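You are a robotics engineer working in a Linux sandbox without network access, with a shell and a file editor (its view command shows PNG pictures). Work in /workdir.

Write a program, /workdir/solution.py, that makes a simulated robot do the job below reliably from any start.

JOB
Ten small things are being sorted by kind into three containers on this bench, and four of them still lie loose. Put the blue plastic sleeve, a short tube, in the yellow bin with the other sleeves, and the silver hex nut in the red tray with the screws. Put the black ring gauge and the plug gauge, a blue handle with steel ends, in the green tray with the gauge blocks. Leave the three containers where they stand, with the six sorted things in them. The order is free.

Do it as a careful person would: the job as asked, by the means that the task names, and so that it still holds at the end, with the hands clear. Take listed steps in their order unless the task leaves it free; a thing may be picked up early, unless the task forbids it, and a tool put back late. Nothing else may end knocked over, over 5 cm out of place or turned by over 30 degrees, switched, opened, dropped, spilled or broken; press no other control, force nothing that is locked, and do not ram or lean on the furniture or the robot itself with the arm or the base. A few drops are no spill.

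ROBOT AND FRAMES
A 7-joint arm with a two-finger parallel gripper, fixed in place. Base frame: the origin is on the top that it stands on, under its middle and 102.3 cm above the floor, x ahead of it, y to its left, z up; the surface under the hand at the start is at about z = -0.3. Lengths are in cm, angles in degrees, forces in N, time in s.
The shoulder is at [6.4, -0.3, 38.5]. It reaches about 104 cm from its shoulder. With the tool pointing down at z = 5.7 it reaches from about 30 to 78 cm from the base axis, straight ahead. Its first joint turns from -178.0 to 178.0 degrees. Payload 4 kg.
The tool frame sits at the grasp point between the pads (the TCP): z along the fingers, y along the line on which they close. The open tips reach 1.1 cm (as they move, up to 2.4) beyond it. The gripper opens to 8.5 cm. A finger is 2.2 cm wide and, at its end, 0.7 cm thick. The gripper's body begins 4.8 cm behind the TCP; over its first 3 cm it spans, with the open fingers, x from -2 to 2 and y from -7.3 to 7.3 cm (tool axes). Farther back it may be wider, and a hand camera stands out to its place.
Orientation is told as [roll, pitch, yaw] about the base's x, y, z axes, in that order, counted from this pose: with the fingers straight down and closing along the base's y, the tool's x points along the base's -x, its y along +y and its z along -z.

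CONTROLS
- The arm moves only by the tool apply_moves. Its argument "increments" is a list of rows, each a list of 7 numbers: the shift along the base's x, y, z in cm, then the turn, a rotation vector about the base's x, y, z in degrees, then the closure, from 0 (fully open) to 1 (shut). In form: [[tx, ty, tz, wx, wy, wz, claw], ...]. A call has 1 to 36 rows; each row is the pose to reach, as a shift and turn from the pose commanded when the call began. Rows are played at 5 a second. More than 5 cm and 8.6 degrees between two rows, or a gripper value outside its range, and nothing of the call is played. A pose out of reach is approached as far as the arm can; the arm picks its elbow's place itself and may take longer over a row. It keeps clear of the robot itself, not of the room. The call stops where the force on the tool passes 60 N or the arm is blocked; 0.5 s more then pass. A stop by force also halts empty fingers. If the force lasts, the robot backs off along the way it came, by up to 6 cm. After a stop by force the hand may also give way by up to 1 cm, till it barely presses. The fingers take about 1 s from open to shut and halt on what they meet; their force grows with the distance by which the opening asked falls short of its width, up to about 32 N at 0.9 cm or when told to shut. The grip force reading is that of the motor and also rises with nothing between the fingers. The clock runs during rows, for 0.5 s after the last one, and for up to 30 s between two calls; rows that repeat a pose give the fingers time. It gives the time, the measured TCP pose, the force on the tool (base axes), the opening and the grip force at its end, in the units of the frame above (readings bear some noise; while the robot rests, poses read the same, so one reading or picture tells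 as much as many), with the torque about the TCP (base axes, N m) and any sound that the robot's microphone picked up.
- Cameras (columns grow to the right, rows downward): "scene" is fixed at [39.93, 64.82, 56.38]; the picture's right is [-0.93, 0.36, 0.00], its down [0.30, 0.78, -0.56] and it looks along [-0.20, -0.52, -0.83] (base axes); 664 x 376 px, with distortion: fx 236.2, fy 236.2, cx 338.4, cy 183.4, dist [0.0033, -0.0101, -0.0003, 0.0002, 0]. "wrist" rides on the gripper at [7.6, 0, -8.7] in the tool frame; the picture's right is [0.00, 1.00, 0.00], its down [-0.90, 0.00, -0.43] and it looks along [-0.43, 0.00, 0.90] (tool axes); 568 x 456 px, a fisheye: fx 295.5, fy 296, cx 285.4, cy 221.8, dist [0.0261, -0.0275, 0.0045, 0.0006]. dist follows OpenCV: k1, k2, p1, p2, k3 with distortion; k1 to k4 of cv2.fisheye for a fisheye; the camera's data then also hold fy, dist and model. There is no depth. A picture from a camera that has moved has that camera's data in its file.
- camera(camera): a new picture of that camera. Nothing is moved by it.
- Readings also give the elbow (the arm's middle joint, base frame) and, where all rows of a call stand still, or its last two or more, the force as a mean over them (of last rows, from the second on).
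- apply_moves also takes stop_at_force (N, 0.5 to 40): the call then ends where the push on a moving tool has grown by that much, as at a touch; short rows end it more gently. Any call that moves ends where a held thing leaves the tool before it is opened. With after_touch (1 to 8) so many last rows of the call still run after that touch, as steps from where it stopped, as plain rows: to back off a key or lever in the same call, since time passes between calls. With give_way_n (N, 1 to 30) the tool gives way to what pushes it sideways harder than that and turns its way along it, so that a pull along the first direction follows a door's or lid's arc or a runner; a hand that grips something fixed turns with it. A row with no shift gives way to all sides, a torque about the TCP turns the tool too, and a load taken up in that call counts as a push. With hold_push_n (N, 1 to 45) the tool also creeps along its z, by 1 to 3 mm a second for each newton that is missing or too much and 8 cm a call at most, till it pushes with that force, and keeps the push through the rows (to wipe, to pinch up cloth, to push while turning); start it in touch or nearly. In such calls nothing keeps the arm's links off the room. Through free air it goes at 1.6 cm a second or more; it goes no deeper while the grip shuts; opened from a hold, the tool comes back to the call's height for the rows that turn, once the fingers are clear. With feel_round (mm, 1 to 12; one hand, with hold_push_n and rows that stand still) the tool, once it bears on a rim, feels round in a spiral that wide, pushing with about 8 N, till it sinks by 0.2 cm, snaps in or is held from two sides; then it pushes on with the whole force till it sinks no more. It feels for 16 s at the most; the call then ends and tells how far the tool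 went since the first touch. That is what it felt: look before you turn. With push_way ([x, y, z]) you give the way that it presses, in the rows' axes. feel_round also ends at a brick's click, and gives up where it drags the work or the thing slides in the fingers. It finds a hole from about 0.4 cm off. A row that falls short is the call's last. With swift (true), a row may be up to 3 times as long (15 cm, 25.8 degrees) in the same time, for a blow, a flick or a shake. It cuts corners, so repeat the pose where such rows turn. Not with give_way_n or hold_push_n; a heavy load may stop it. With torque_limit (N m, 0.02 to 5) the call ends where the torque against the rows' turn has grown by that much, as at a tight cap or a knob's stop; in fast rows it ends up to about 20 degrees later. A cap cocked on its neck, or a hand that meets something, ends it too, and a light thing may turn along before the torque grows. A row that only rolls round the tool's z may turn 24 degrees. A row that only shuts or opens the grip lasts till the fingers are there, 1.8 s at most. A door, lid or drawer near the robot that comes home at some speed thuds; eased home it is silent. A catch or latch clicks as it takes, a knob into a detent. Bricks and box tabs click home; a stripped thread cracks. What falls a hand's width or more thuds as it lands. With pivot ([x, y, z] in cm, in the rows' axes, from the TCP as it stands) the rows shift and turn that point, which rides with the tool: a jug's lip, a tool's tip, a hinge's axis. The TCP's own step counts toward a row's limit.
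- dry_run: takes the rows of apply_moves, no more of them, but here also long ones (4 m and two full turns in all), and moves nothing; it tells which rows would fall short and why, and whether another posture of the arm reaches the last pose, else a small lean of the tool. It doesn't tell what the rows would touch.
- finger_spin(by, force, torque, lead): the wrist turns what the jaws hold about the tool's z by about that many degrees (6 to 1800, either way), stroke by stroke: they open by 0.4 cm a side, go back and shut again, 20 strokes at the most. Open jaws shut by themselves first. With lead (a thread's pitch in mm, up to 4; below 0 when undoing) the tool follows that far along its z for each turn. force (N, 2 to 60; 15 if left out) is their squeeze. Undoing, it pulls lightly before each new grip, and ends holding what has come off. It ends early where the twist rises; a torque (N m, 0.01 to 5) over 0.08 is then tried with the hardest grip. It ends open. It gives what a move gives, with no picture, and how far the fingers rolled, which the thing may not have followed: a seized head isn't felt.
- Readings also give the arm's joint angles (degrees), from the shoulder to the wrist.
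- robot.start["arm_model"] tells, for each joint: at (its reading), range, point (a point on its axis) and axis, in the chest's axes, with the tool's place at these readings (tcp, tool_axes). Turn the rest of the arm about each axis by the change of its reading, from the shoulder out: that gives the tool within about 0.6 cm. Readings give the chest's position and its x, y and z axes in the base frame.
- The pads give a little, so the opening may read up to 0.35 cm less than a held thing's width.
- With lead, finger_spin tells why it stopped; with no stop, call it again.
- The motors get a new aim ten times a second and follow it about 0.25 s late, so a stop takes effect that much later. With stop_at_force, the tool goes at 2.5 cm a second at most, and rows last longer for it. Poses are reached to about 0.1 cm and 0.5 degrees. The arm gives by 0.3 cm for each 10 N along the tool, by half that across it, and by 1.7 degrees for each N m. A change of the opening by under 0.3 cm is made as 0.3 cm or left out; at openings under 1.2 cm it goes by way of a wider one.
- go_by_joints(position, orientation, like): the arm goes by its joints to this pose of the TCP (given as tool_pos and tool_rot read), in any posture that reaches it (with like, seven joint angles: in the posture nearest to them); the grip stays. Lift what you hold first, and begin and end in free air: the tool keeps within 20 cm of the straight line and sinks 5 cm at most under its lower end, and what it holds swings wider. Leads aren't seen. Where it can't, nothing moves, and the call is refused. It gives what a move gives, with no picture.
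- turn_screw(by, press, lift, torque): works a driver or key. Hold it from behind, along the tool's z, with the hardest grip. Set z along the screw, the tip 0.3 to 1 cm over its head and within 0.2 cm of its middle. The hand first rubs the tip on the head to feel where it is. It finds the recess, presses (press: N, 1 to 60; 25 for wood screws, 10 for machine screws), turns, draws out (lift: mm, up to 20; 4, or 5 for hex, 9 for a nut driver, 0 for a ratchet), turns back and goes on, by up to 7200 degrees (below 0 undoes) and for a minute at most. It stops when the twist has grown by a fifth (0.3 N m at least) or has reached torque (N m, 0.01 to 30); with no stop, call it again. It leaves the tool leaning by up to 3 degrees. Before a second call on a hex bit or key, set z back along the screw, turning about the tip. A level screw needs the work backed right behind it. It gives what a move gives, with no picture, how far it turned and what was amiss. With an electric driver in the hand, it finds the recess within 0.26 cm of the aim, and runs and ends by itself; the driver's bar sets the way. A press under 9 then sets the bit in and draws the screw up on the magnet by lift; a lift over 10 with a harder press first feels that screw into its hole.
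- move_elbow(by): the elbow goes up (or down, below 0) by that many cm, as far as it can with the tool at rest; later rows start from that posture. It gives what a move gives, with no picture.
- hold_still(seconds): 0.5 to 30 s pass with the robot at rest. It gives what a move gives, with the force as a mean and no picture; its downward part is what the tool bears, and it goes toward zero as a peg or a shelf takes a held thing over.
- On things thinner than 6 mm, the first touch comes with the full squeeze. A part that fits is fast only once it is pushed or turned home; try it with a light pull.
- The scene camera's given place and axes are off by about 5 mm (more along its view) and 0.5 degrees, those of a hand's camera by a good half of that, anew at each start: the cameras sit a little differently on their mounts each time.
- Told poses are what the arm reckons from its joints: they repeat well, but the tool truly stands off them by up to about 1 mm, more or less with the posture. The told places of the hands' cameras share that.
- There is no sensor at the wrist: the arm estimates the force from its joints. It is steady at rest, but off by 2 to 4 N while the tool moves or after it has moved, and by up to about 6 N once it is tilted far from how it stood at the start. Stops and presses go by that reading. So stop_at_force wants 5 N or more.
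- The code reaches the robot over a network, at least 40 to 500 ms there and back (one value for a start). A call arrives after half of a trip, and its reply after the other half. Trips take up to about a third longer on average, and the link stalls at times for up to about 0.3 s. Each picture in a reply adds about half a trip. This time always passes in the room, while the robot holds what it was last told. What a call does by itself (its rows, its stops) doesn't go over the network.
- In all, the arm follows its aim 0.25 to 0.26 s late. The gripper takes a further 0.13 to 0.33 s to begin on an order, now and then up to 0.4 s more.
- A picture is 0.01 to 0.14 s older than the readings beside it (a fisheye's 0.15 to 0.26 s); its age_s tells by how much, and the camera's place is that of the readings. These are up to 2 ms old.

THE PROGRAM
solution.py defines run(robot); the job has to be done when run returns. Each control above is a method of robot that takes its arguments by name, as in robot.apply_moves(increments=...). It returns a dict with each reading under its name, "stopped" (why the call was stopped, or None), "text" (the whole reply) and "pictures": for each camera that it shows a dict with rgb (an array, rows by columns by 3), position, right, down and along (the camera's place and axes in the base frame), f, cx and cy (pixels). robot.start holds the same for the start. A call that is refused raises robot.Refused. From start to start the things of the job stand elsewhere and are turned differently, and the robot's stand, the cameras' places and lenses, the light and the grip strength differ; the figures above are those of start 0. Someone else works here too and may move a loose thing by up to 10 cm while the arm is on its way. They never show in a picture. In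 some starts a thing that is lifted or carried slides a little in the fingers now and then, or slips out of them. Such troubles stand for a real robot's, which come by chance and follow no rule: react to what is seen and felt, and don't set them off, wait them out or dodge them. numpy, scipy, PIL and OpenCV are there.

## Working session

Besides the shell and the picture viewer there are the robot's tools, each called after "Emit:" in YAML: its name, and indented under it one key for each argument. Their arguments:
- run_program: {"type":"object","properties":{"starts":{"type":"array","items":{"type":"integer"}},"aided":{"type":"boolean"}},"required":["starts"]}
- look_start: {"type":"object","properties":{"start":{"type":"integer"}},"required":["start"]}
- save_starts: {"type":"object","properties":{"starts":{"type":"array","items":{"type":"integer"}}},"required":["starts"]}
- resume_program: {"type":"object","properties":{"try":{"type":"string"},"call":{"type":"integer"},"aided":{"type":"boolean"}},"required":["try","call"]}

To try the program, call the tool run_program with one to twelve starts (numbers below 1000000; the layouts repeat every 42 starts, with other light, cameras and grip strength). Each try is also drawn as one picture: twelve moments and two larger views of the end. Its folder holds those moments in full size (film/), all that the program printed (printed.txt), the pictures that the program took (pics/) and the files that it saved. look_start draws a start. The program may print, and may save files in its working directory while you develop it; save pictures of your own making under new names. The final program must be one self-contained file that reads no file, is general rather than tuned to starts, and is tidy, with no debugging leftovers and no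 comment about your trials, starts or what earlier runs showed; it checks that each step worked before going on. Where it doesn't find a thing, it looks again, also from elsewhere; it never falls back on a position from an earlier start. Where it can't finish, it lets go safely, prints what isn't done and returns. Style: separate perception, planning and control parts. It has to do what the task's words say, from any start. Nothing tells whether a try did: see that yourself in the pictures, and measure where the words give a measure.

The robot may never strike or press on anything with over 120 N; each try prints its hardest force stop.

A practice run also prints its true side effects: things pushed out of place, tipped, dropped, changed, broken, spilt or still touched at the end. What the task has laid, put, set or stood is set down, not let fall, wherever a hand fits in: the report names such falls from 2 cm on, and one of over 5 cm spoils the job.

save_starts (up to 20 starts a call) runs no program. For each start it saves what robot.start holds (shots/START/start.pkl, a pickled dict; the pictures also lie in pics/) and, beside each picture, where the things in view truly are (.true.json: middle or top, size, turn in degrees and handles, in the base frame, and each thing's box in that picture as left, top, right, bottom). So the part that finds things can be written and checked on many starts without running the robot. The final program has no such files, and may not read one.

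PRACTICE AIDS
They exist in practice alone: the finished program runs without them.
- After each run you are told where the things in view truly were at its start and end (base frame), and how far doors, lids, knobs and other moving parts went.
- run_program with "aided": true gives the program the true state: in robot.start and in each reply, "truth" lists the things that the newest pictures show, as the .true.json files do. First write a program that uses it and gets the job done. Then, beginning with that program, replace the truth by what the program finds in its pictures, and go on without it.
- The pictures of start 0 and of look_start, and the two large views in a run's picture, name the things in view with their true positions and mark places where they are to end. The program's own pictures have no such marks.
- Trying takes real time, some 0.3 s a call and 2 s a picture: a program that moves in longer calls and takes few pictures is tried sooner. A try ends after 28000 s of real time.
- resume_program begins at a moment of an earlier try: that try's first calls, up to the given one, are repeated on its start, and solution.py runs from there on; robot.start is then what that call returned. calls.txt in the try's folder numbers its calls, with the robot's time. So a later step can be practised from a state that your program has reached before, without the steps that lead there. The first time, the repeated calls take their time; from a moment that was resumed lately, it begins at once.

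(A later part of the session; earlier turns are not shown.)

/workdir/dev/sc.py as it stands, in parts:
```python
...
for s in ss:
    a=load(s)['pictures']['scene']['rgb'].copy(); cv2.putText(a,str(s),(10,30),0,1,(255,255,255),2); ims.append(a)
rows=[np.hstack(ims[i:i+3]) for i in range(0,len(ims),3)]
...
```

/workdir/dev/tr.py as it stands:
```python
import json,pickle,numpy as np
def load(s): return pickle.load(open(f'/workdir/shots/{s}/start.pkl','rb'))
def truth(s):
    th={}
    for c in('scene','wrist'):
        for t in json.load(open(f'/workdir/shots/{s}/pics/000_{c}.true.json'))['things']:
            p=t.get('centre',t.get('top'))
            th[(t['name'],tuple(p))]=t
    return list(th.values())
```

View /workdir/runs/004_start29/film.png

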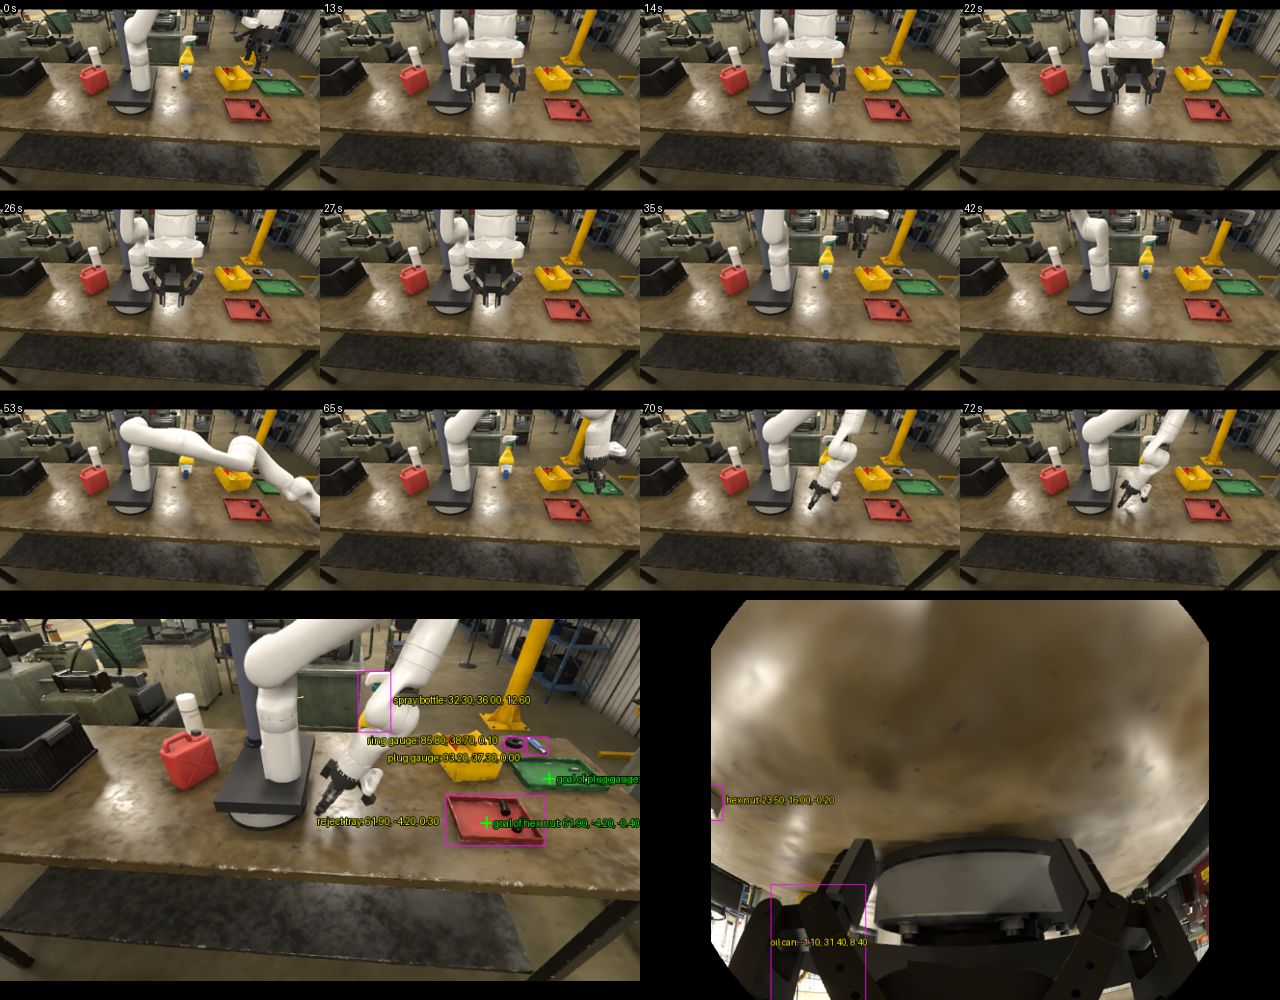

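```bash
cd /workdir; cat > dev/cam.py <<'E'
import json,numpy as np,cv2
def loadpic(path):
    d=json.load(open(path+'.json')); d={k:(np.array(v) if isinstance(v,list) else v) for k,v in d.items()}
    d['rgb']=cv2.imread(path+'.png')[...,::-1].copy(); return d
def proj(c,P):
    Q=(np.asarray(P,float)-c['position'])@np.array([c['right'],c['down'],c['along']]).T
    x,y,z=Q[...,0],Q[...,1],Q[...,2]; k=c['dist']
    if c['model']=='fisheye':
        r=np.hypot(x,y)+1e-9; t=np.arctan2(r,z); td=t*(1+k[0]*t**2+k[1]*t**4+k[2]*t**6+k[3]*t**8)
        u,v=x/r*td,y/r*td
    else:
        z=np.maximum(z,1e-3); x,y=x/z,y/z; r2=np.minimum(x*x+y*y,4); s=1+k[0]*r2+k[1]*r2**2+k[4]*r2**3
        u=x*s+2*k[2]*x*y+k[3]*(r2+2*x*x); v=y*s+k[2]*(r2+2*y*y)+2*k[3]*x*y
    return np.stack([c['f']*u+c['cx'],c['fy']*v+c['cy']],-1)
def plane(c,o,ex,ey,xr,yr,s,grid=2):
    X,Y=np.meshgrid(np.arange(*xr,1/s),np.arange(*yr,1/s))
    uv=proj(c,np.array(o)+X[...,None]*np.array(ex)+Y[...,None]*np.array(ey)).astype(np.float32)
    im=cv2.remap(c['rgb'],uv[...,0],uv[...,1],cv2.INTER_CUBIC)
    im=(255*(im/255.)**0.6).astype(np.uint8)
    if grid:
      ov=im.copy()
      for x in range(xr[0],xr[1],grid):
        cv2.line(ov,(int((x-xr[0])*s),0),(int((x-xr[0])*s),9999),(0,255,255),1)
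      for y in range(yr[0],yr[1],grid):
        cv2.line(ov,(0,int((y-yr[0])*s)),(9999,int((y-yr[0])*s)),(0,255,255),1)
      im=cv2.addWeighted(im,.75,ov,.25,0)
      for x in range(xr[0],xr[1],grid):cv2.putText(im,str(x),(int((x-xr[0])*s),10),0,.35,(255,255,0))
      for y in range(yr[0],yr[1],grid):cv2.putText(im,str(y),(0,int((y-yr[0])*s)),0,.35,(255,255,0))
    return im
E
cd dev; python3 - <<'E'
from cam import *
d='/workdir/runs/004_start29/pics/'
ims=[plane(loadpic(d+n+'_scene'),[22,-36,32],[1,0,0],[0,0,-1],(-12,12),(-22,4),20) for n in('007','009','018','024')]
cv2.imwrite('m1.png',np.hstack(ims)[...,::-1])
w=[loadpic(d+n+'_wrist')['rgb'] for n in('003','016','022','031','038','045')]
cv2.imwrite('m2.png',np.vstack([np.hstack(w[:3]),np.hstack(w[3:])])[...,::-1])
E
```

```text
(no output)
```

View /workdir/dev/m1.png

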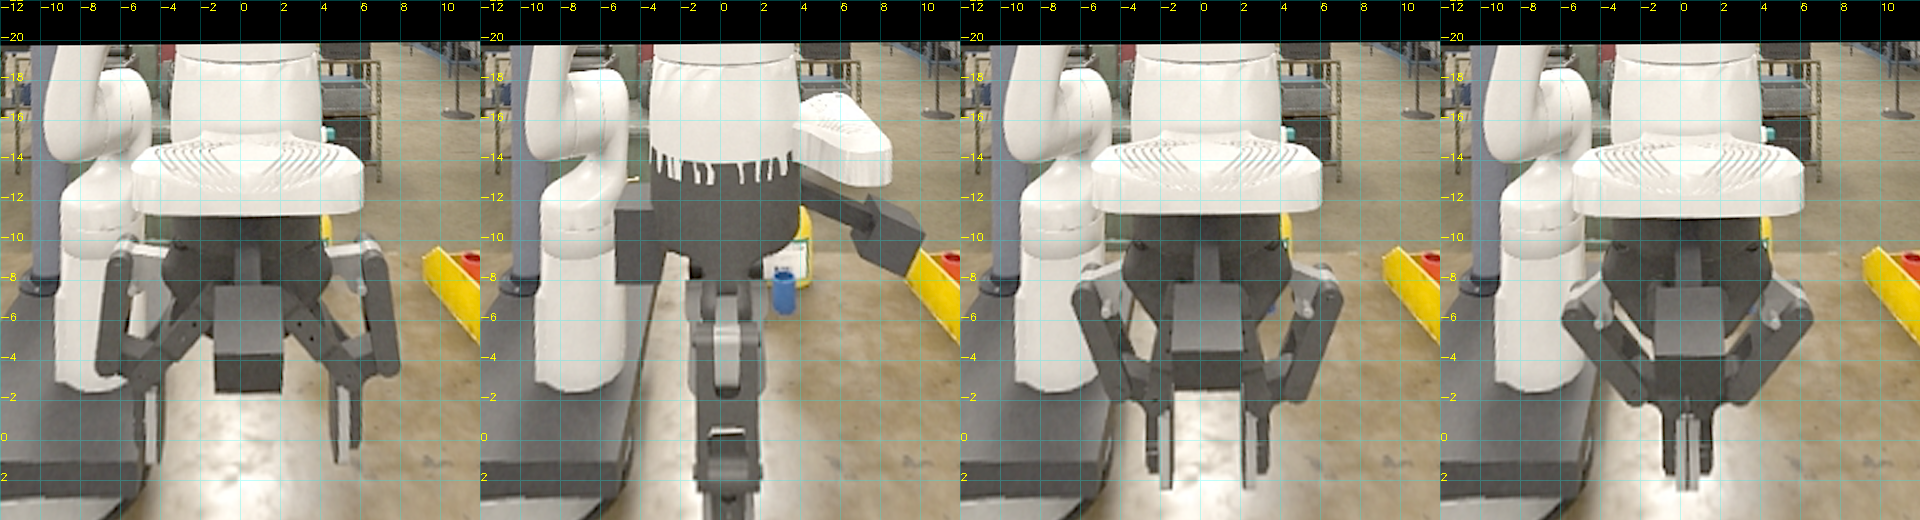

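View /workdir/dev/m2.png

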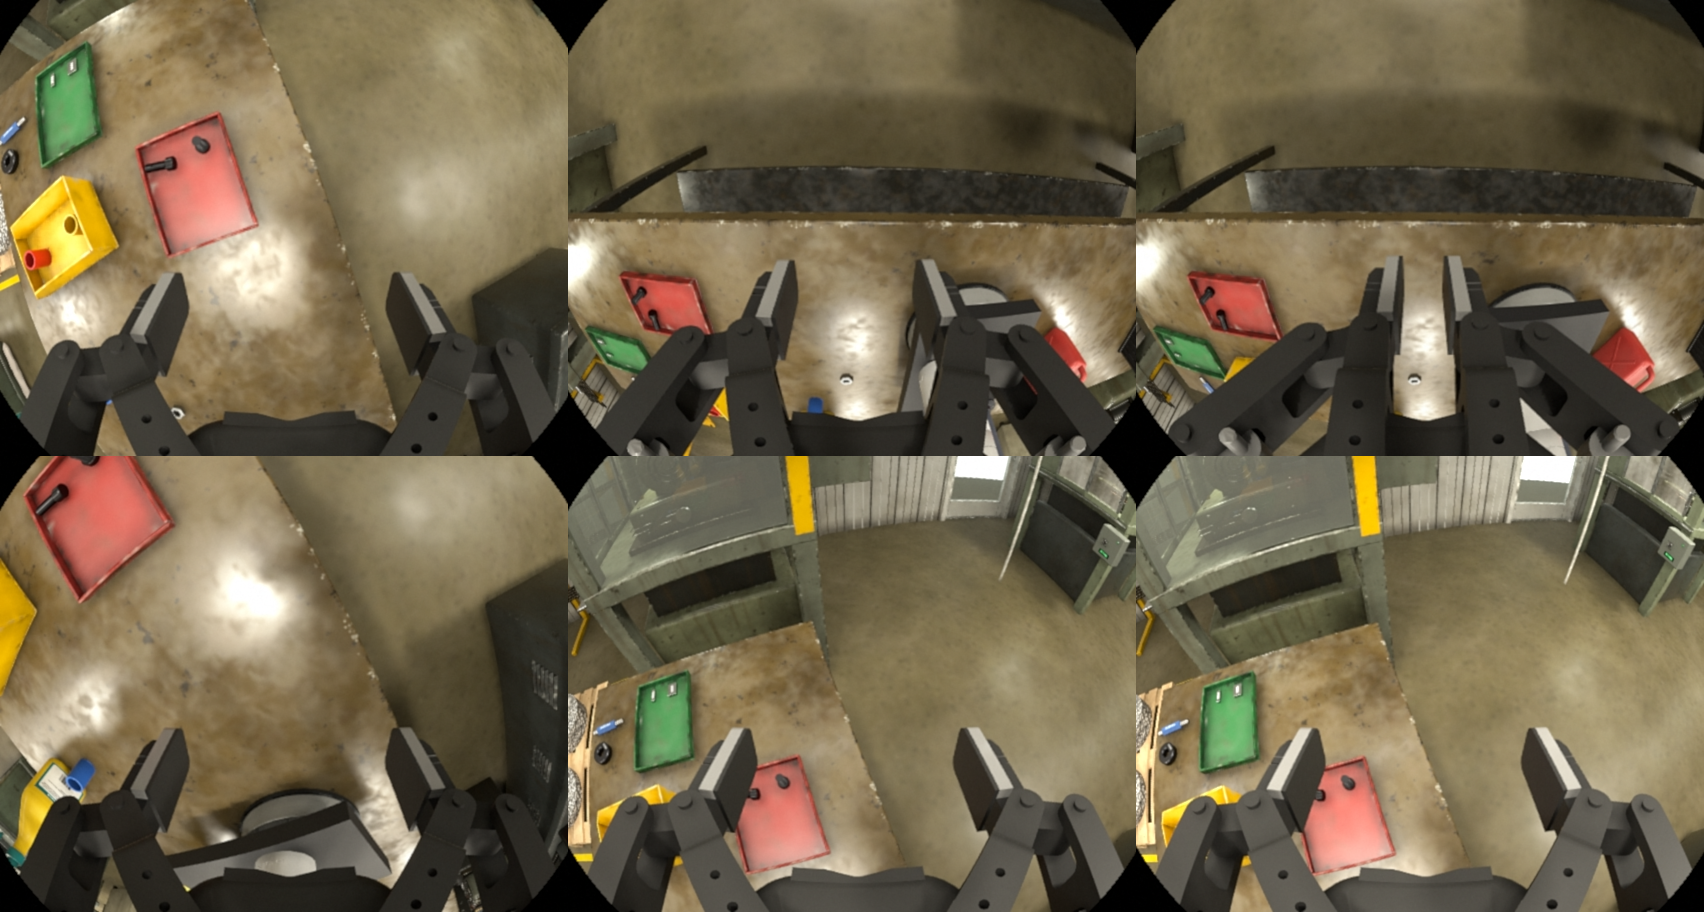

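```bash
cd /workdir/dev; python3 - <<'E'
from cam import *
from tr import *
ims=[]
for s in (1,3,9,6,16,20,11,12):
    c=load(s)['pictures']['scene']
    im=plane(c,[0,0,10],[1,0,0],[0,-1,0],(-25,25),(-30,30),9,5); cv2.putText(im,f'{s} {c["position"].round()}',(20,30),0,.7,(255,255,255),2); ims.append(im)
cv2.imwrite('m1.png',np.vstack([np.hstack(ims[:4]),np.hstack(ims[4:])])[...,::-1])
for s in range(30):
    T=truth(s)
    g=[t for t in T if t['name']=='pass tray'][0]; o=np.array(g.get('top',g.get('centre')))[:2]; a=np.radians(g['yaw']); M=np.array([[np.cos(a),np.sin(a)],[-np.sin(a),np.cos(a)]])
    f=lambda p:np.round(M@(np.array(p[:2])-o),0).astype(int).tolist()
    z=min(t['foot_top_z'][0] for t in T if t['name'] in('hex nut','ring gauge','plug gauge'))
    loose=[t for t in T if t['name'] in('hex nut','ring gauge','plug gauge','protective sleeve') and t['foot_top_z'][0]<z+.2]
    print(s,'base',f([0,0]),-g['yaw'],[(t['name'][:3],f(t['centre'])) for t in loose])
    if s in(0,3,5,11,20): print('    ',[(t['name'],np.round(M@(np.array(t['centre'][:2])-o),1).tolist(),t.get('yaw',0)-g['yaw']) for t in T if 'centre' in t and t not in loose])
E
```

```text
0 base [-1, 30] -88.0 [('pro', [60, 17]), ('hex', [64, 4]), ('rin', [10, -18]), ('plu', [-13, -18])]
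     [('spray bottle trigger', [54.1, -17.3], -88.0), ('protective sleeve', [26.7, -0.3], 0.0), ('parts bin', [28.0, -7.1], 10.0), ('protective sleeve', [29.1, -14.1], 0.0), ('cap screw', [23.0, 18.5], 0.0), ('spray bottle', [57.8, -17.4], 0.0), ('reject tray', [28.1, 22.9], 0.0), ('cap screw', [22.7, 26.4], 0.0)]
1 base [-2, 23] 5.0 [('pro', [42, 13]), ('hex', [66, 16]), ('rin', [12, -27]), ('plu', [0, -17])]
2 base [80, 13] -135.0 [('pro', [43, -4]), ('hex', [54, 18]), ('rin', [14, -17]), ('plu', [-9, -15])]
3 base [-14, 27] -50.0 [('pro', [43, 20]), ('hex', [46, 32]), ('rin', [10, -20]), ('plu', [-7, -22])]
     [('pass tray', [0.0, 0.0], 0.0), ('protective sleeve', [29.3, -13.8], 0.0), ('parts bin', [28.1, -6.9], 10.0), ('gauge block', [-8.0, -3.1], 0.0), ('protective sleeve', [26.8, 0.1], 0.0), ('gauge block', [-8.0, 3.0], 0.0)]
4 base [83, 7] -140.0 [('pro', [66, 3]), ('hex', [69, 18]), ('rin', [-10, -24]), ('plu', [0, -30])]
5 base [78, 18] -132.0 [('pro', [62, -10]), ('hex', [53, 4]), ('rin', [12, -14]), ('plu', [3, -21])]
     [('spray bottle trigger', [54.5, -16.8], -132.0), ('protective sleeve', [26.8, -0.0], 0.0), ('parts bin', [28.1, -7.0], 10.0), ('protective sleeve', [29.3, -13.8], 0.0), ('spray bottle', [58.1, -16.8], 0.0), ('cap screw', [22.9, 18.7], 0.0), ('reject tray', [27.9, 23.1], 0.0), ('cap screw', [22.4, 26.5], 0.0)]
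6 base [92, 13] 139.0 [('pro', [61, 8]), ('hex', [49, 25]), ('rin', [32, -25]), ('plu', [9, -20])]
7 base [88, 21] -130.0 [('pro', [53, -9]), ('hex', [62, 3]), ('rin', [10, -21]), ('plu', [-1, -16])]
8 base [82, 15] -131.0 [('pro', [59, -1]), ('hex', [66, 6]), ('rin', [7, -16]), ('plu', [-6, -20])]
9 base [74, 19] 179.0 [('pro', [43, 21]), ('hex', [63, -5]), ('rin', [14, -19]), ('plu', [0, -19])]
10 base [75, 25] 173.0 [('pro', [70, 0]), ('hex', [45, -6]), ('rin', [14, -20]), ('plu', [-1, -22])]
11 base [-8, 26] -2.0 [('pro', [59, 1]), ('hex', [51, 30]), ('rin', [12, -19]), ('plu', [-8, -18])]
     [('spray bottle trigger', [54.5, -16.7], -2.0), ('protective sleeve', [29.3, -13.7], 0.0), ('parts bin', [28.1, -6.9], 10.0), ('protective sleeve', [26.8, 0.1], 0.0), ('spray bottle', [58.2, -16.6], 0.0), ('cap screw', [22.9, 18.7], 0.0), ('pass tray', [0.0, 0.0], 0.0), ('reject tray', [27.9, 23.1], 0.0)]
12 base [-7, 27] -39.0 [('pro', [45, 2]), ('hex', [64, 14]), ('rin', [14, -18]), ('plu', [-18, -2])]
13 base [75, 17] -137.0 [('pro', [44, -10]), ('hex', [42, 1]), ('rin', [11, -22]), ('plu', [-1, -13])]
14 base [-13, 26] -44.0 [('pro', [58, 8]), ('hex', [49, -11]), ('rin', [8, -18]), ('plu', [-26, -16])]
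15 base [-15, 26] -87.0 [('pro', [61, 2]), ('hex', [30, 12]), ('rin', [4, -14]), ('plu', [-9, -16])]
16 base [83, 13] 136.0 [('pro', [50, 21]), ('hex', [56, 10]), ('rin', [13, -22]), ('plu', [-8, -20])]
17 base [70, 25] -131.0 [('pro', [53, -5]), ('hex', [35, 9]), ('rin', [-10, -19]), ('plu', [2, -17])]
18 base [-1, 32] -47.0 [('pro', [54, 0]), ('hex', [54, 16]), ('rin', [8, -16]), ('plu', [-18, -17])]
19 base [88, 20] 136.0 [('pro', [64, 6]), ('hex', [57, -6]), ('rin', [8, -15]), ('plu', [-3, -18])]
20 base [86, 7] 178.0 [('pro', [45, -25]), ('hex', [68, -1]), ('rin', [-10, -28]), ('plu', [-3, -28])]
     [('spray bottle trigger', [54.4, -16.6], 178.0), ('protective sleeve', [29.3, -13.6], 0.0), ('parts bin', [28.0, -6.8], 10.0), ('spray bottle', [58.1, -16.5], 0.0), ('protective sleeve', [26.7, 0.1], 0.0)]
21 base [73, 21] -128.0 [('pro', [54, -4]), ('hex', [44, 13]), ('rin', [1, -21]), ('plu', [-21, -14])]
22 base [86, 12] -139.0 [('pro', [55, 18]), ('hex', [61, 21]), ('rin', [13, -21]), ('plu', [2, -21])]
23 base [-11, 27] -44.0 [('pro', [55, 12]), ('hex', [64, 20]), ('rin', [8, -13]), ('plu', [-13, -19])]
24 base [-2, 24] -2.0 [('pro', [44, -9]), ('hex', [55, 14]), ('rin', [12, -21]), ('plu', [-3, -21])]
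25 base [79, 12] -175.0 [('pro', [48, 4]), ('hex', [41, 5]), ('rin', [11, -23]), ('plu', [-1, -20])]
26 base [85, 8] -139.0 [('pro', [56, -3]), ('hex', [57, 27]), ('rin', [9, -14]), ('plu', [-12, -20])]
27 base [86, 27] -179.0 [('pro', [64, 6]), ('hex', [46, 19]), ('rin', [10, -22]), ('plu', [-8, -13])]
28 base [84, 20] 174.0 [('pro', [46, -14]), ('hex', [69, 22]), ('rin', [7, -14]), ('plu', [-21, 0])]
29 base [90, 20] -179.0 [('pro', [59, -8]), ('hex', [67, 4]), ('rin', [5, -20]), ('plu', [-3, -19])]
```

View /workdir/dev/m1.png

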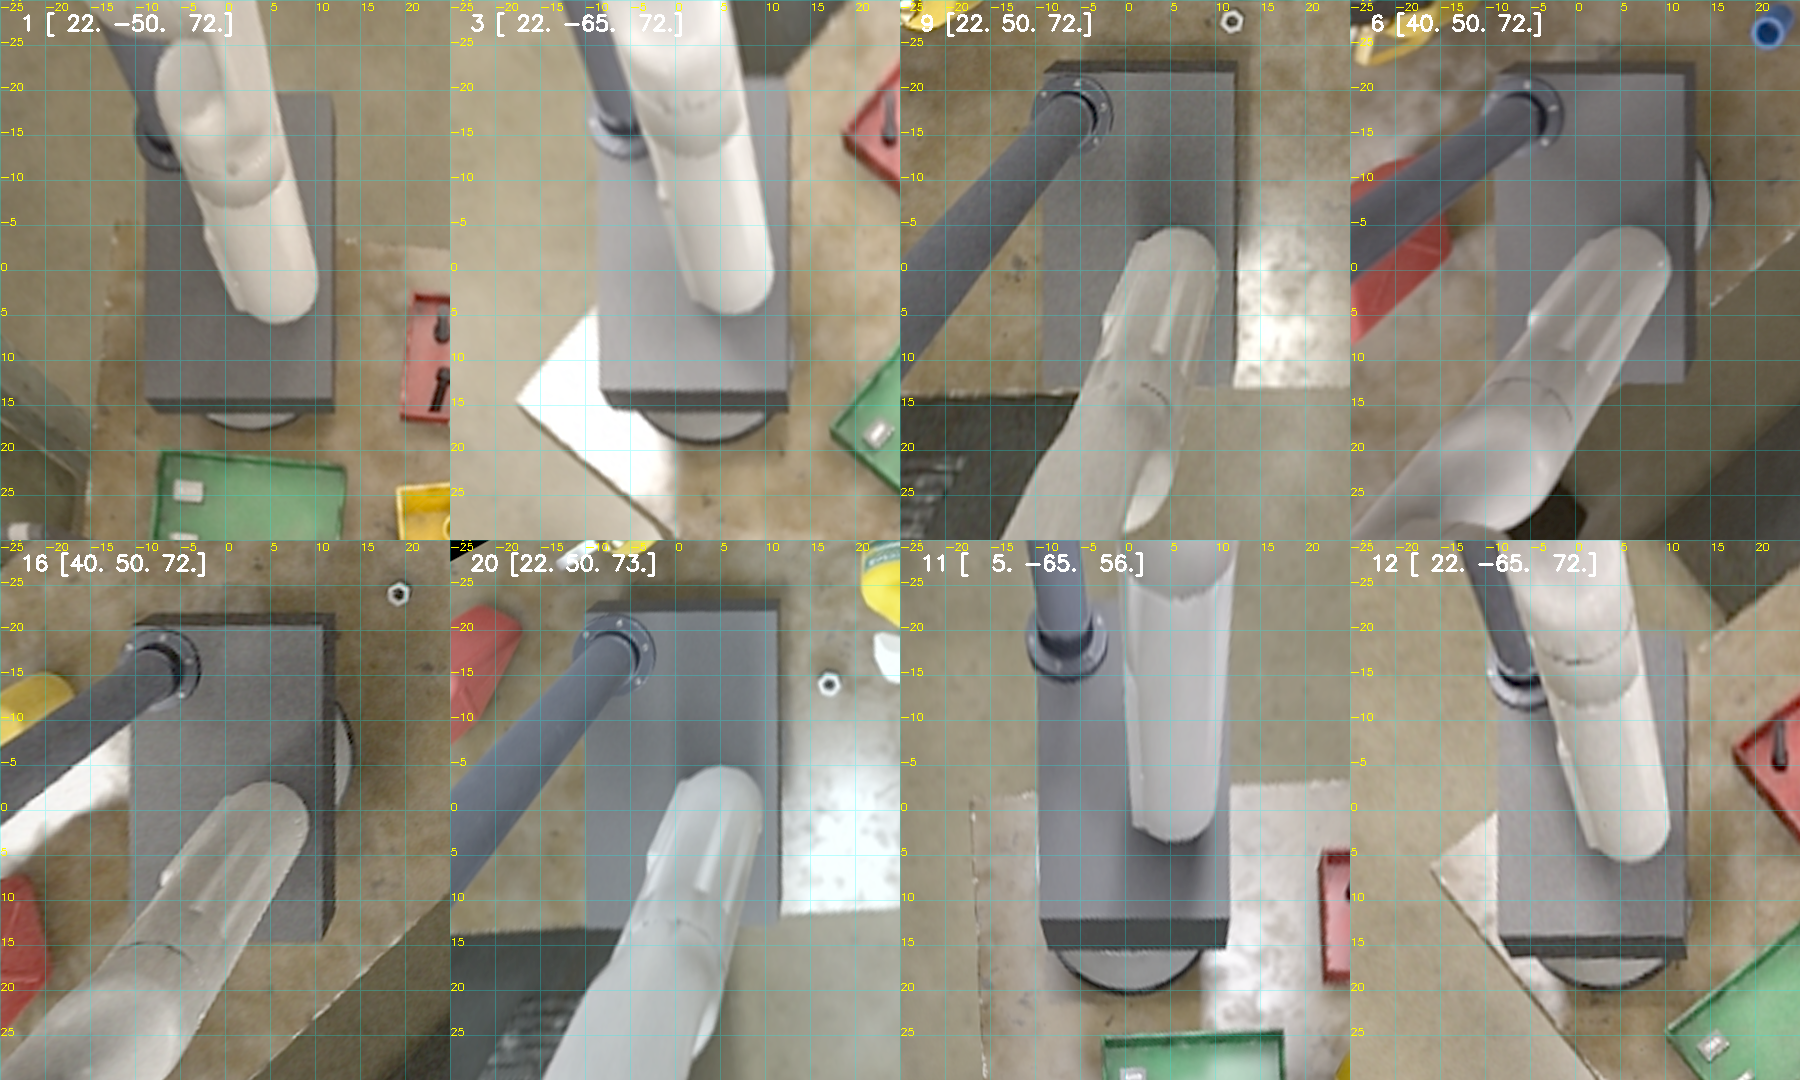

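```bash
cd /workdir/dev; cat > p0_common.py <<'E'
"""Sorts four loose parts into the containers that hold their kind.

Lengths are in cm and angles in radians, in the robot's base frame, unless a
name says otherwise. The file has four parts: the things of the job,
perception, planning and control.
"""
import itertools
from collections import namedtuple
from dataclasses import dataclass, field, replace

import cv2
import numpy as np
from scipy import ndimage, optimize
from scipy.spatial.transform import Rotation

DEG = np.pi / 180
UP = np.array([0.0, 0.0, 1.0])


# =============================================================================
# The things of the job
# =============================================================================

ContainerKind = namedtuple("ContainerKind", "colour length width height wall floor contents_height")
CONTAINERS = {
    "yellow bin": ContainerKind("yellow", 23.0, 14.0, 8.5, 0.5, 0.4, 5.4),
    "red tray": ContainerKind("red", 20.0, 16.0, 2.4, 0.6, 0.5, 4.5),
    "green tray": ContainerKind("green", 24.0, 16.0, 2.4, 0.6, 0.5, 2.0),
}

# Each part is a prism: "across" is its diameter or its size over the flats,
# "length" runs along its axis, and "sides" is 0 where it is round.
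PartKind = namedtuple("PartKind", "home across length bore sides")
PARTS = {
    "sleeve": PartKind("yellow bin", 3.8, 5.3, 3.0, 0),
    "hex nut": PartKind("red tray", 2.7, 1.5, 1.6, 6),
    "ring gauge": PartKind("green tray", 5.9, 2.0, 2.5, 0),
    "plug gauge": PartKind("green tray", 1.9, 11.4, 0.0, 6),
}
PLUG_HANDLE_LENGTH = 7.0
PLUG_END_DIAMETER = 1.3

# An upright block with rounded corners; all obstacles are made of these.
Solid = namedtuple("Solid", "x y yaw half_x half_y rounding bottom top")


def turn(axis, angle):
    """Rotation matrices about the axis "x", "y" or "z", for one angle or many."""
    unit = np.eye(3)["xyz".index(axis)]
    return Rotation.from_rotvec(np.multiply.outer(angle, unit)).as_matrix()


def wrap(angle, period=2 * np.pi):
    return (angle + period / 2) % period - period / 2


def combinations(*values):
    """All combinations of the given values, as one flat array for each."""
    return [column.ravel() for column in np.meshgrid(*values, indexing="ij")]


@dataclass
class Container:
    name: str
    foot: np.ndarray  # the middle of its underside
    yaw: float        # the heading of its length
    contents: list = field(default_factory=list)

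    @property
    def kind(self):
        return CONTAINERS[self.name]

    @property
    def floor_z(self):
        return self.foot[2] + self.kind.floor

    def to_base(self, local):
        return self.foot + np.asarray(local, float) @ turn("z", self.yaw).T

    def depth_inside(self, points):
        """How far points lie within the walls, seen from above (below 0: not within)."""
        local = np.abs((points - self.foot) @ turn("z", self.yaw))
        kind = self.kind
        return np.minimum(kind.length / 2 - local[..., 0], kind.width / 2 - local[..., 1]) - kind.wall

    def solids(self):
        kind = self.kind
        a, b, t = kind.length / 2, kind.width / 2, kind.wall / 2
        walls = [(a - t, 0, t, b), (t - a, 0, t, b), (0, b - t, a, t), (0, t - b, a, t)]
        return self.contents + [
            Solid(*self.to_base([x, y, 0])[:2], self.yaw, half_x, half_y, 0,
                  self.foot[2], self.foot[2] + kind.height)
            for x, y, half_x, half_y in walls]


@dataclass
class Part:
    name: str
    foot: np.ndarray  # the point under its middle on what it rests on
    yaw: float        # lying: the heading of its axis; upright: that of a corner
    lying: bool       # whether its axis is level

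    @property
    def kind(self):
        return PARTS[self.name]

    @property
    def height(self):
        return self.kind.across if self.lying else self.kind.length

    @property
    def radius(self):
        """From its axis to its farthest edge."""
        return self.kind.across / 2 / (np.cos(30 * DEG) if self.kind.sides else 1)

    @property
    def middle(self):
        return self.foot + UP * self.height / 2

    def solids(self):
        x, y, z = self.foot
        radius, half, top = self.radius, self.kind.length / 2, z + self.height
        if not self.lying:
            return [Solid(x, y, 0, radius, radius, radius, z, top)]
        if self.name != "plug gauge":
            return [Solid(x, y, self.yaw, half, radius, 0, z, top)]
        end = PLUG_END_DIAMETER / 2
        return [Solid(x, y, self.yaw, PLUG_HANDLE_LENGTH / 2, radius, 0, z, top),
                Solid(x, y, self.yaw, half, end, 0, z, self.middle[2] + end)]


E
cat > p2_planning.py <<'E'
# =============================================================================
# Planning
# =============================================================================

DOWN = np.diag([1.0, -1.0, -1.0])  # fingers down, the hand camera toward +x
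FULL_OPENING = 8.5
PAD_HALF_WIDTH, PAD_THICKNESS, PAD_LENGTH = 1.1, 0.7, 3.7
SAFE_HEIGHT = 34.0  # a TCP this high clears all that stands on the bench
# The robot's own stand: its plate, its foot, the arm's column and the post.
STAND = [Solid(1.0, 4.2, 0, 10.7, 17.5, 0, 6.5, 10.2), Solid(0, 0, 0, 11.0, 11.0, 11.0, -2.0, 7.0),
         Solid(6.0, 0, 0, 5.0, 5.0, 5.0, 10.0, 30.0), Solid(6.0, 0, 0, 7.0, 7.0, 7.0, 28.0, 44.0),
         Solid(-6.5, 17.0, 0, 4.0, 4.0, 4.0, 10.0, 120.0)]

Pose = namedtuple("Pose", "position axes")


def tip_reach(opening):
    """How far the finger tips reach beyond the TCP; they swing forward as they shut."""
    return np.sqrt(5.75 ** 2 - (opening / 2 - 0.55) ** 2) - 3.3


def tip_drop(axes, opening):
    """How far the lowest corner of the finger tips lies below the TCP."""
    slope = axes[..., 2, :]
    return (np.abs(slope[..., 0]) * PAD_HALF_WIDTH - slope[..., 2] * tip_reach(opening)
            + np.abs(slope[..., 1]) * (opening / 2 + PAD_THICKNESS))


def finger_spheres(opening):
    """The ends of the fingers, as rows of x, y, z and radius in the tool frame."""
    side, tip = opening / 2, tip_reach(opening)
    one = [(x, side + 0.35, tip - back, 0.38) for x in (-0.8, 0, 0.8) for back in (0.3, 1.0)]
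    one += [(x, side + 0.65, tip - back, 0.7) for x in (-0.5, 0.5) for back in (1.7, 2.7)]
    return np.vstack([one, np.multiply(one, [1, -1, 1, 1])])


def body_spheres(opening):
    """The rest of the hand: linkage, palm, wrist and cameras."""
    side, tip = opening / 2, tip_reach(opening)
    knuckle = np.array([side + 2.2, tip - 4.9])
    crank = np.array([5.2 + 0.1 * opening, -6.9 - 0.27 * opening])
    one = [(0, side + 1.3, tip - 3.4, 1.2), (0, 2.0, -8.7, 2.8), (6.0, 3.0, -15.3, 2.2)]
    one += [(0, *(knuckle + share * (crank - knuckle)), 1.5) for share in (0, 0.33, 0.67, 1)]
    one += [(x, side + 0.9, tip - 4.7, 1.0) for x in (-1.2, 1.2)]
    one += [(x, side / 2 + 1.1, tip / 2 - 6.4, 1.1) for x in (-1.1, 1.1)]
    middle = [(8.3, 0, -10.2, 2.5), (6.0, 0, -15.3, 2.2)]
    middle += [(0, 0, z, 4.2) for z in np.arange(-11.5, -26, -2.5)]
    return np.vstack([one, np.multiply(one, [1, -1, 1, 1]), middle])


def part_spheres(part):
    """Spheres that fill a part, in the base frame."""
    radius = min(part.radius, part.height / 2 + 0.15)
    if part.lying:
        half = max(part.kind.length / 2 - radius / 2, 0)
        offsets = np.outer(np.linspace(-half, half, 9), turn("z", part.yaw)[:, 0])
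    elif part.height > 2 * part.radius:
        offsets = np.outer([-1, 0, 1], UP * (part.height / 2 - 0.8 * radius))
    else:
        offsets = turn("z", np.arange(12) * 30 * DEG)[:, :, 0] * (part.radius - 0.85 * radius)
    return np.column_stack([part.middle + offsets, np.full(len(offsets), radius)])


def place_points(points, positions, axes):
    """Tool-frame points at many poses: poses by points by 3."""
    return positions[:, None] + points[:, :3] @ axes.transpose(0, 2, 1)


def distance_to_solids(solids, points):
    x, y, z = (np.ascontiguousarray(points[..., k], np.float32) for k in range(3))
    nearest = np.full(x.shape, 99, np.float32)
    for solid in solids:
        solid = Solid(*map(float, solid))
        cos, sin = float(np.cos(solid.yaw)), float(np.sin(solid.yaw))
        dx, dy = x - solid.x, y - solid.y
        along = np.abs(cos * dx + sin * dy) - (solid.half_x - solid.rounding)
        across = np.abs(cos * dy - sin * dx) - (solid.half_y - solid.rounding)
        level = corner_distance(along, across) - solid.rounding
        nearest = np.minimum(nearest, corner_distance(level, np.maximum(z - solid.top, solid.bottom - z)))
    return nearest


def corner_distance(a, b):
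    """The signed distance to a square corner, from those to its two faces."""
    return np.sqrt(np.maximum(a, 0) ** 2 + np.maximum(b, 0) ** 2) + np.minimum(np.maximum(a, b), 0)


def tightness(clearance, wanted, least):
    """The cost of having less than the wanted clearance; endless below the least."""
    return np.where(clearance < least, np.inf, np.maximum(1 - clearance / wanted, 0) ** 2)


def cheapest(known_cost, further_cost, batch=150):
    """The index and cost of the best candidate; further_cost is asked only while it can matter."""
    order = np.argsort(known_cost)
    order = order[np.isfinite(known_cost[order])]
    best, best_cost = None, np.inf
    for first in range(0, len(order), batch):
        some = order[first:first + batch]
        if known_cost[some[0]] >= best_cost:
            break
        cost = known_cost[some] + further_cost(some)
        if cost.min() < best_cost:
            best, best_cost = some[cost.argmin()], cost.min()
    return best, best_cost


class Kinematics:
    """The arm as shoulder, elbow and wrist, with the elbow at its highest."""

    NEAREST_WRIST = 25.0
    MOST_SPIN = 150 * DEG

    def __init__(self, start):
        model = start["arm_model"]
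        points = np.array(model["point"])
        self.shoulder = np.array(start["chest position"]) + [*points[0, :2], points[1, 2]]
        self.upper_arm = np.linalg.norm(points[3] - points[1])
        self.forearm = np.linalg.norm(points[5] - points[3])
        self.hand = np.linalg.norm(np.array(model["tcp"]) - points[5])

    def bearing(self, positions):
        offset = positions - self.shoulder
        return np.arctan2(offset[..., 1], offset[..., 0])

    def wrist(self, positions, axes):
        return positions - self.hand * axes[..., 2]

    def elbow(self, wrist):
        span = np.linalg.norm(wrist - self.shoulder, axis=-1, keepdims=True)
        line = (wrist - self.shoulder) / span
        over = UP - line * line[..., 2:]
        over /= np.linalg.norm(over, axis=-1, keepdims=True) + 1e-9
        cos = (self.upper_arm ** 2 + span ** 2 - self.forearm ** 2) / (2 * self.upper_arm * span)
        cos = np.clip(cos, -1, 1)
        return self.shoulder + self.upper_arm * (cos * line + np.sqrt(1 - cos ** 2) * over)

    def link_points(self, positions, axes):
        """Points along the outer upper arm and the forearm."""
        wrist = self.wrist(positions, axes)
        elbow = self.elbow(wrist)
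        upper = [self.shoulder + share * (elbow - self.shoulder) for share in np.linspace(0.55, 0.9, 4)]
        fore = [elbow + share * (wrist - elbow) for share in np.linspace(0, 1, 8)]
        return np.stack(upper + fore, axis=1)

    def to_states(self, positions, axes):
        """Poses as position, lean (two angles) and spin, counted in the arm's own upright plane."""
        local = turn("z", -self.bearing(positions)) @ axes
        hinge = np.cross(-UP, local[..., 2])
        sine = np.linalg.norm(hinge, axis=-1, keepdims=True)
        lean = hinge / (sine + 1e-9) * np.arctan2(sine, -local[..., 2:, 2])
        spun = DOWN @ Rotation.from_rotvec(-lean).as_matrix() @ local
        spin = np.arctan2(spun[..., 1, :1], spun[..., 0, :1])
        return np.concatenate([positions, lean[..., :2], spin], axis=-1)

    def to_poses(self, states):
        positions = states[..., :3]
        lean = Rotation.from_rotvec(states[..., 3:] * [1, 1, 0]).as_matrix()
        return Pose(positions, turn("z", self.bearing(positions)) @ lean @ DOWN @ turn("z", states[..., 5]))

    def spare_reach(self, positions, axes):
        """By how much the wrist stays within the outer and the inner limit of its reach."""
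        offset = self.wrist(positions, axes) - self.shoulder
        outer = self.upper_arm + self.forearm - np.linalg.norm(offset, axis=-1)
        return outer, np.linalg.norm(offset[..., :2], axis=-1) - self.NEAREST_WRIST

    def strain(self, positions, axes):
        """The cost of poses near the arm's limits; endless beyond them."""
        outer, inner = self.spare_reach(positions, axes)
        wrist = self.wrist(positions, axes)
        wrist_bend = np.sum((wrist - self.elbow(wrist)) * axes[..., 2], axis=-1) / self.forearm
        spin = np.abs(self.to_states(positions, axes)[..., 5])
        cost = tightness(outer, 2.5, 0.2) + 0.5 * tightness(inner, 2.5, 0.3) + 0.6 * (spin / self.MOST_SPIN) ** 3
        return np.where((spin > self.MOST_SPIN) | (wrist_bend < np.cos(108 * DEG)), np.inf, cost)


@dataclass
class Grasp:
    part: Part        # the part as it lies once the fingers have shut on it
    pose: Pose        # where the fingers shut
    way_out: np.ndarray
    opening: float    # the opening on the way in
    tip_height: float  # of the tips over what the part rests on
    cost: float

    def pose_at(self, opening):
        """The grasp's pose, drawn back as far as wider fingers need to keep off the floor."""
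        position, axes = self.pose
        sunk = self.part.foot[2] + self.tip_height - (position[2] - tip_drop(axes, opening))
        return Pose(position + self.way_out * max(sunk, 0) / self.way_out[2], axes)

    def hover(self):
        return Pose(self.pose_at(self.opening).position + self.way_out * Planner.APPROACH, self.pose.axes)

    def load(self):
        """The held part as spheres in the tool frame."""
        spheres = part_spheres(self.part)
        spheres[:, :3] = (spheres[:, :3] - self.pose.position) @ self.pose.axes
        return spheres


@dataclass
class Placement:
    part: Part  # the part as it will lie
    pose: Pose
    rise: float
    opening: float
    cost: float

    def hover(self):
        return Pose(self.pose.position + UP * self.rise, self.pose.axes)


class Planner:
    """Chooses views, grasps, placements and paths among the things of a scene."""

    APPROACH = 5.0
    LINK_RADIUS = 6.0
    LAST_GAP = 0.5      # the play around a part before the fingers grip it
    RELEASE_GAP = 1.1   # the play with which they leave it

    def __init__(self, kinematics, scene, camera_mount):
        self.kinematics = kinematics
        self.scene = scene
        self.camera_mount = camera_mount

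    def clearance(self, positions, axes, opening, ignore=None, load=None):
        """For each pose, the least gap between the arm, hand or load and anything else."""
        solids = STAND + self.scene.solids(ignore)
        body = body_spheres(opening)
        spheres = np.vstack([body, finger_spheres(opening)] + ([] if load is None else [load]))
        points = place_points(spheres, positions, axes)
        gap = (distance_to_solids(solids, points) - spheres[:, 3]).min(axis=1)
        over_bench = (points[:, :len(body), 2] - body[:, 3]).min(axis=1) - self.scene.bench_z
        tall = [solid for solid in solids if solid.top > 6]
        links = distance_to_solids(tall, self.kinematics.link_points(positions, axes))
        # The bench's height is better known than any outline, so a gap to it counts double.
        return np.minimum.reduce([gap, 2 * over_bench, links.min(axis=1) - self.LINK_RADIUS])

    def swept_clearance(self, positions, axes, shifts, opening, ignore, load=None):
        return np.minimum.reduce([self.clearance(positions + shift, axes, opening, ignore, load)
                                  for shift in shifts])

    # ---- views ----

    def view(self, target, distance, lowest, unlike=()):
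        """A pose from which the hand camera looks down on a point, away from earlier camera places."""
        slant, side, spin, aim, farther = combinations(
            np.arange(0, 51, 10) * DEG, np.arange(0, 360, 45) * DEG, np.arange(-90, 91, 30) * DEG,
            np.array([-5, 5, 15, 25]) * DEG, [0, 4, 8, 14, 22])
        ray = (turn("z", side) @ turn("y", -slant) @ turn("z", -side)) @ DOWN @ turn("z", spin)
        axes = turn("z", self.kinematics.bearing(target)) @ ray @ turn("y", aim)
        sight = ray[:, :, 2] @ turn("z", self.kinematics.bearing(target)).T
        cameras = target - sight * (distance + farther)[:, None]
        positions = cameras - axes @ self.camera_mount
        cost = (self.kinematics.strain(positions, axes) + (slant / (30 * DEG)) ** 2 + farther / 12
                + 0.3 * np.abs(spin) + np.abs(aim - 12 * DEG))
        for camera in unlike:
            cost += 4 * tightness(np.linalg.norm((cameras - camera)[:, :2], axis=1), 16, 0)
        cost[positions[:, 2] < lowest] = np.inf
        best, _ = cheapest(cost, lambda some: 4 * tightness(
            self.clearance(positions[some], axes[some], FULL_OPENING), 5.0, 2.5))
        return None if best is None else Pose(positions[best], axes[best])

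    # ---- grasps ----

    def grasp_options(self, part):
        """Rows of heading, pitch, roll, twist and shift, with what each costs by itself.

        The hand pitches about the line on which it closes and rolls about the level line across
        that. A lying part may be met at a twist, which the shutting fingers take out.
        """
        pitches = np.arange(-70, 71, 5) * DEG
        if not part.lying:
            headings = np.arange(0, 360, 60 if part.kind.sides else 10) * DEG
            twists = np.array([-16, -8, 0, 8, 16]) * DEG if part.kind.sides else [0]
            options = combinations(headings, pitches, [0], twists, [0])
        elif part.name == "plug gauge":
            options = combinations([0, np.pi], pitches, np.array([-30, -20, -10, 0, 10, 20, 30]) * DEG,
                                   np.arange(-35, 36, 7) * DEG, [-2.4, -1.2, 0, 1.2, 2.4])
        else:
            options = combinations([0, np.pi], pitches, np.array([-15, 0, 15]) * DEG,
                                   np.array([-14, 0, 14]) * DEG, [0])
        heading, pitch, roll, twist, shift = options
        cost = ((pitch / (45 * DEG)) ** 2 + np.abs(roll) / (25 * DEG) + (twist / (18 * DEG)) ** 2
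                + (shift / 2.4) ** 2)
        return part.yaw + heading + twist, pitch, roll, twist, shift, cost

    def grasps(self, part, failed=()):
        """The best grasp of a part for each slant of the hand, cheapest first."""
        heading, pitch, roll, twist, shift, cost = self.grasp_options(part)
        rolled = turn("z", heading) @ turn("x", roll)
        axes = rolled @ turn("y", pitch) @ DOWN
        way_out = (rolled @ turn("y", pitch / 2))[:, :, 2]
        width = part.kind.across
        tip_height = np.where(roll == 0, max(0.25, part.height - 3.0), 0.1)
        drop = np.maximum(tip_drop(axes, width), tip_drop(axes, width + self.LAST_GAP))
        spot = part.middle + np.outer(shift, turn("z", part.yaw)[:, 0])
        positions = self.centre_pads(part, spot, rolled, axes, part.foot[2] + tip_height + drop)
        cost = cost + self.kinematics.strain(positions, axes)
        for earlier in failed:
            cost += 1.5 * (np.einsum("nij,ij->n", axes, earlier.pose.axes) > 1 + 2 * np.cos(20 * DEG))
        span = self.span_between_fingers(part, pitch, twist)

        def fit(index):
            """The cost and the opening with the best balance of play and clearance."""
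            trials = []
            for play in (2.4, 1.7, 1.1) if roll[index] == 0 else (1.5, 1.1):
                opening = min(span[index] + play, FULL_OPENING)
                lift = max(tip_drop(axes[index], opening) - drop[index], 0)
                along = np.outer(lift + np.linspace(0, self.APPROACH, 5), way_out[index])
                gap = self.clearance(positions[index] + along, axes[[index] * 5], opening, part.name).min()
                trials.append((6 * tightness(gap, 2.0, 0.2) + 0.8 * (2.4 - play) ** 2 * (roll[index] == 0), opening))
                if gap > 2.0:
                    break
            return min(trials)

        usable = np.flatnonzero(np.isfinite(cost))
        if not len(usable):
            return
        shut_cost = 6 * tightness(self.clearance(positions[usable], axes[usable], width, part.name), 2.0, 0.2)
        queue = [(cost[index] + extra, index, None) for index, extra in zip(usable, shut_cost)]
        heapq.heapify(queue)
        slants = set()
        while queue and np.isfinite(queue[0][0]):
            total, index, opening = heapq.heappop(queue)
            if (pitch[index], roll[index]) in slants:
                continue
            if opening is None:
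                extra, opening = fit(index)
                heapq.heappush(queue, (max(total, cost[index] + extra), index, opening))
                continue
            slants.add((pitch[index], roll[index]))
            yaw = part.yaw + twist[index]
            foot = spot[index] - shift[index] * turn("z", yaw)[:, 0] - UP * part.height / 2
            grasp = Grasp(replace(part, foot=foot, yaw=yaw), Pose(positions[index], axes[index]),
                        way_out[index], opening, tip_height[index], total)
            grasp.dbg = np.round([pitch[index] / DEG, roll[index] / DEG, twist[index] / DEG, shift[index], opening, total], 1)  #DBG
            yield grasp

    @staticmethod
    def span_between_fingers(part, pitch, twist):
        """The opening that just passes over a part."""
        if part.lying:
            covered = 2.2 + 2.6 * np.abs(np.sin(pitch))
            return 2 * part.radius / np.cos(twist) + covered * np.abs(np.tan(twist))
        if part.kind.sides:
            return 2 * part.radius * np.cos(30 * DEG - np.abs(twist))
        return np.full(len(pitch), part.kind.across)

    @staticmethod
    def centre_pads(part, spots, rolled, axes, heights):
        """TCP positions at given heights that centre the pads' overlap with the part on its spots."""
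        positions = spots + rolled[:, :, 2] * ((heights - spots[:, 2]) / rolled[:, 2, 2])[:, None]
        tip = tip_reach(part.kind.across)
        pad = np.column_stack(combinations(np.linspace(-1, 1, 7) * PAD_HALF_WIDTH, [0],
                                           np.linspace(tip - PAD_LENGTH, tip, 12)))
        points = place_points(pad, positions, axes)
        overlap = points[..., 2] < part.foot[2] + part.height
        along = np.einsum("npk,nk->np", points - spots[:, None], rolled[:, :, 0])
        middle = (along * overlap).sum(axis=1) / np.maximum(overlap.sum(axis=1), 1)
        return positions - rolled[:, :, 0] * middle[:, None]

    # ---- placements ----

    def placement(self, grasp, container):
        """The best way to set a grasped part down on a free patch of a container's floor."""
        kind, part = container.kind, grasp.part
        x, y, swing = combinations(np.arange(-10, 10.1, 1.0), np.arange(-6, 6.1, 1.0), np.arange(0, 360, 10) * DEG)
        feet = container.to_base(np.column_stack([x, y, np.full(len(x), kind.floor)]))
        swung = turn("z", swing)
        positions = feet + swung @ (grasp.pose.position - part.foot)
        axes = swung @ grasp.pose.axes
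        load = grasp.load()
        points = place_points(load, positions, axes)
        others = container.contents + self.scene.part_solids(part.name)
        room = (np.minimum(container.depth_inside(points), distance_to_solids(others, points))
                - load[:, 3]).min(axis=1)
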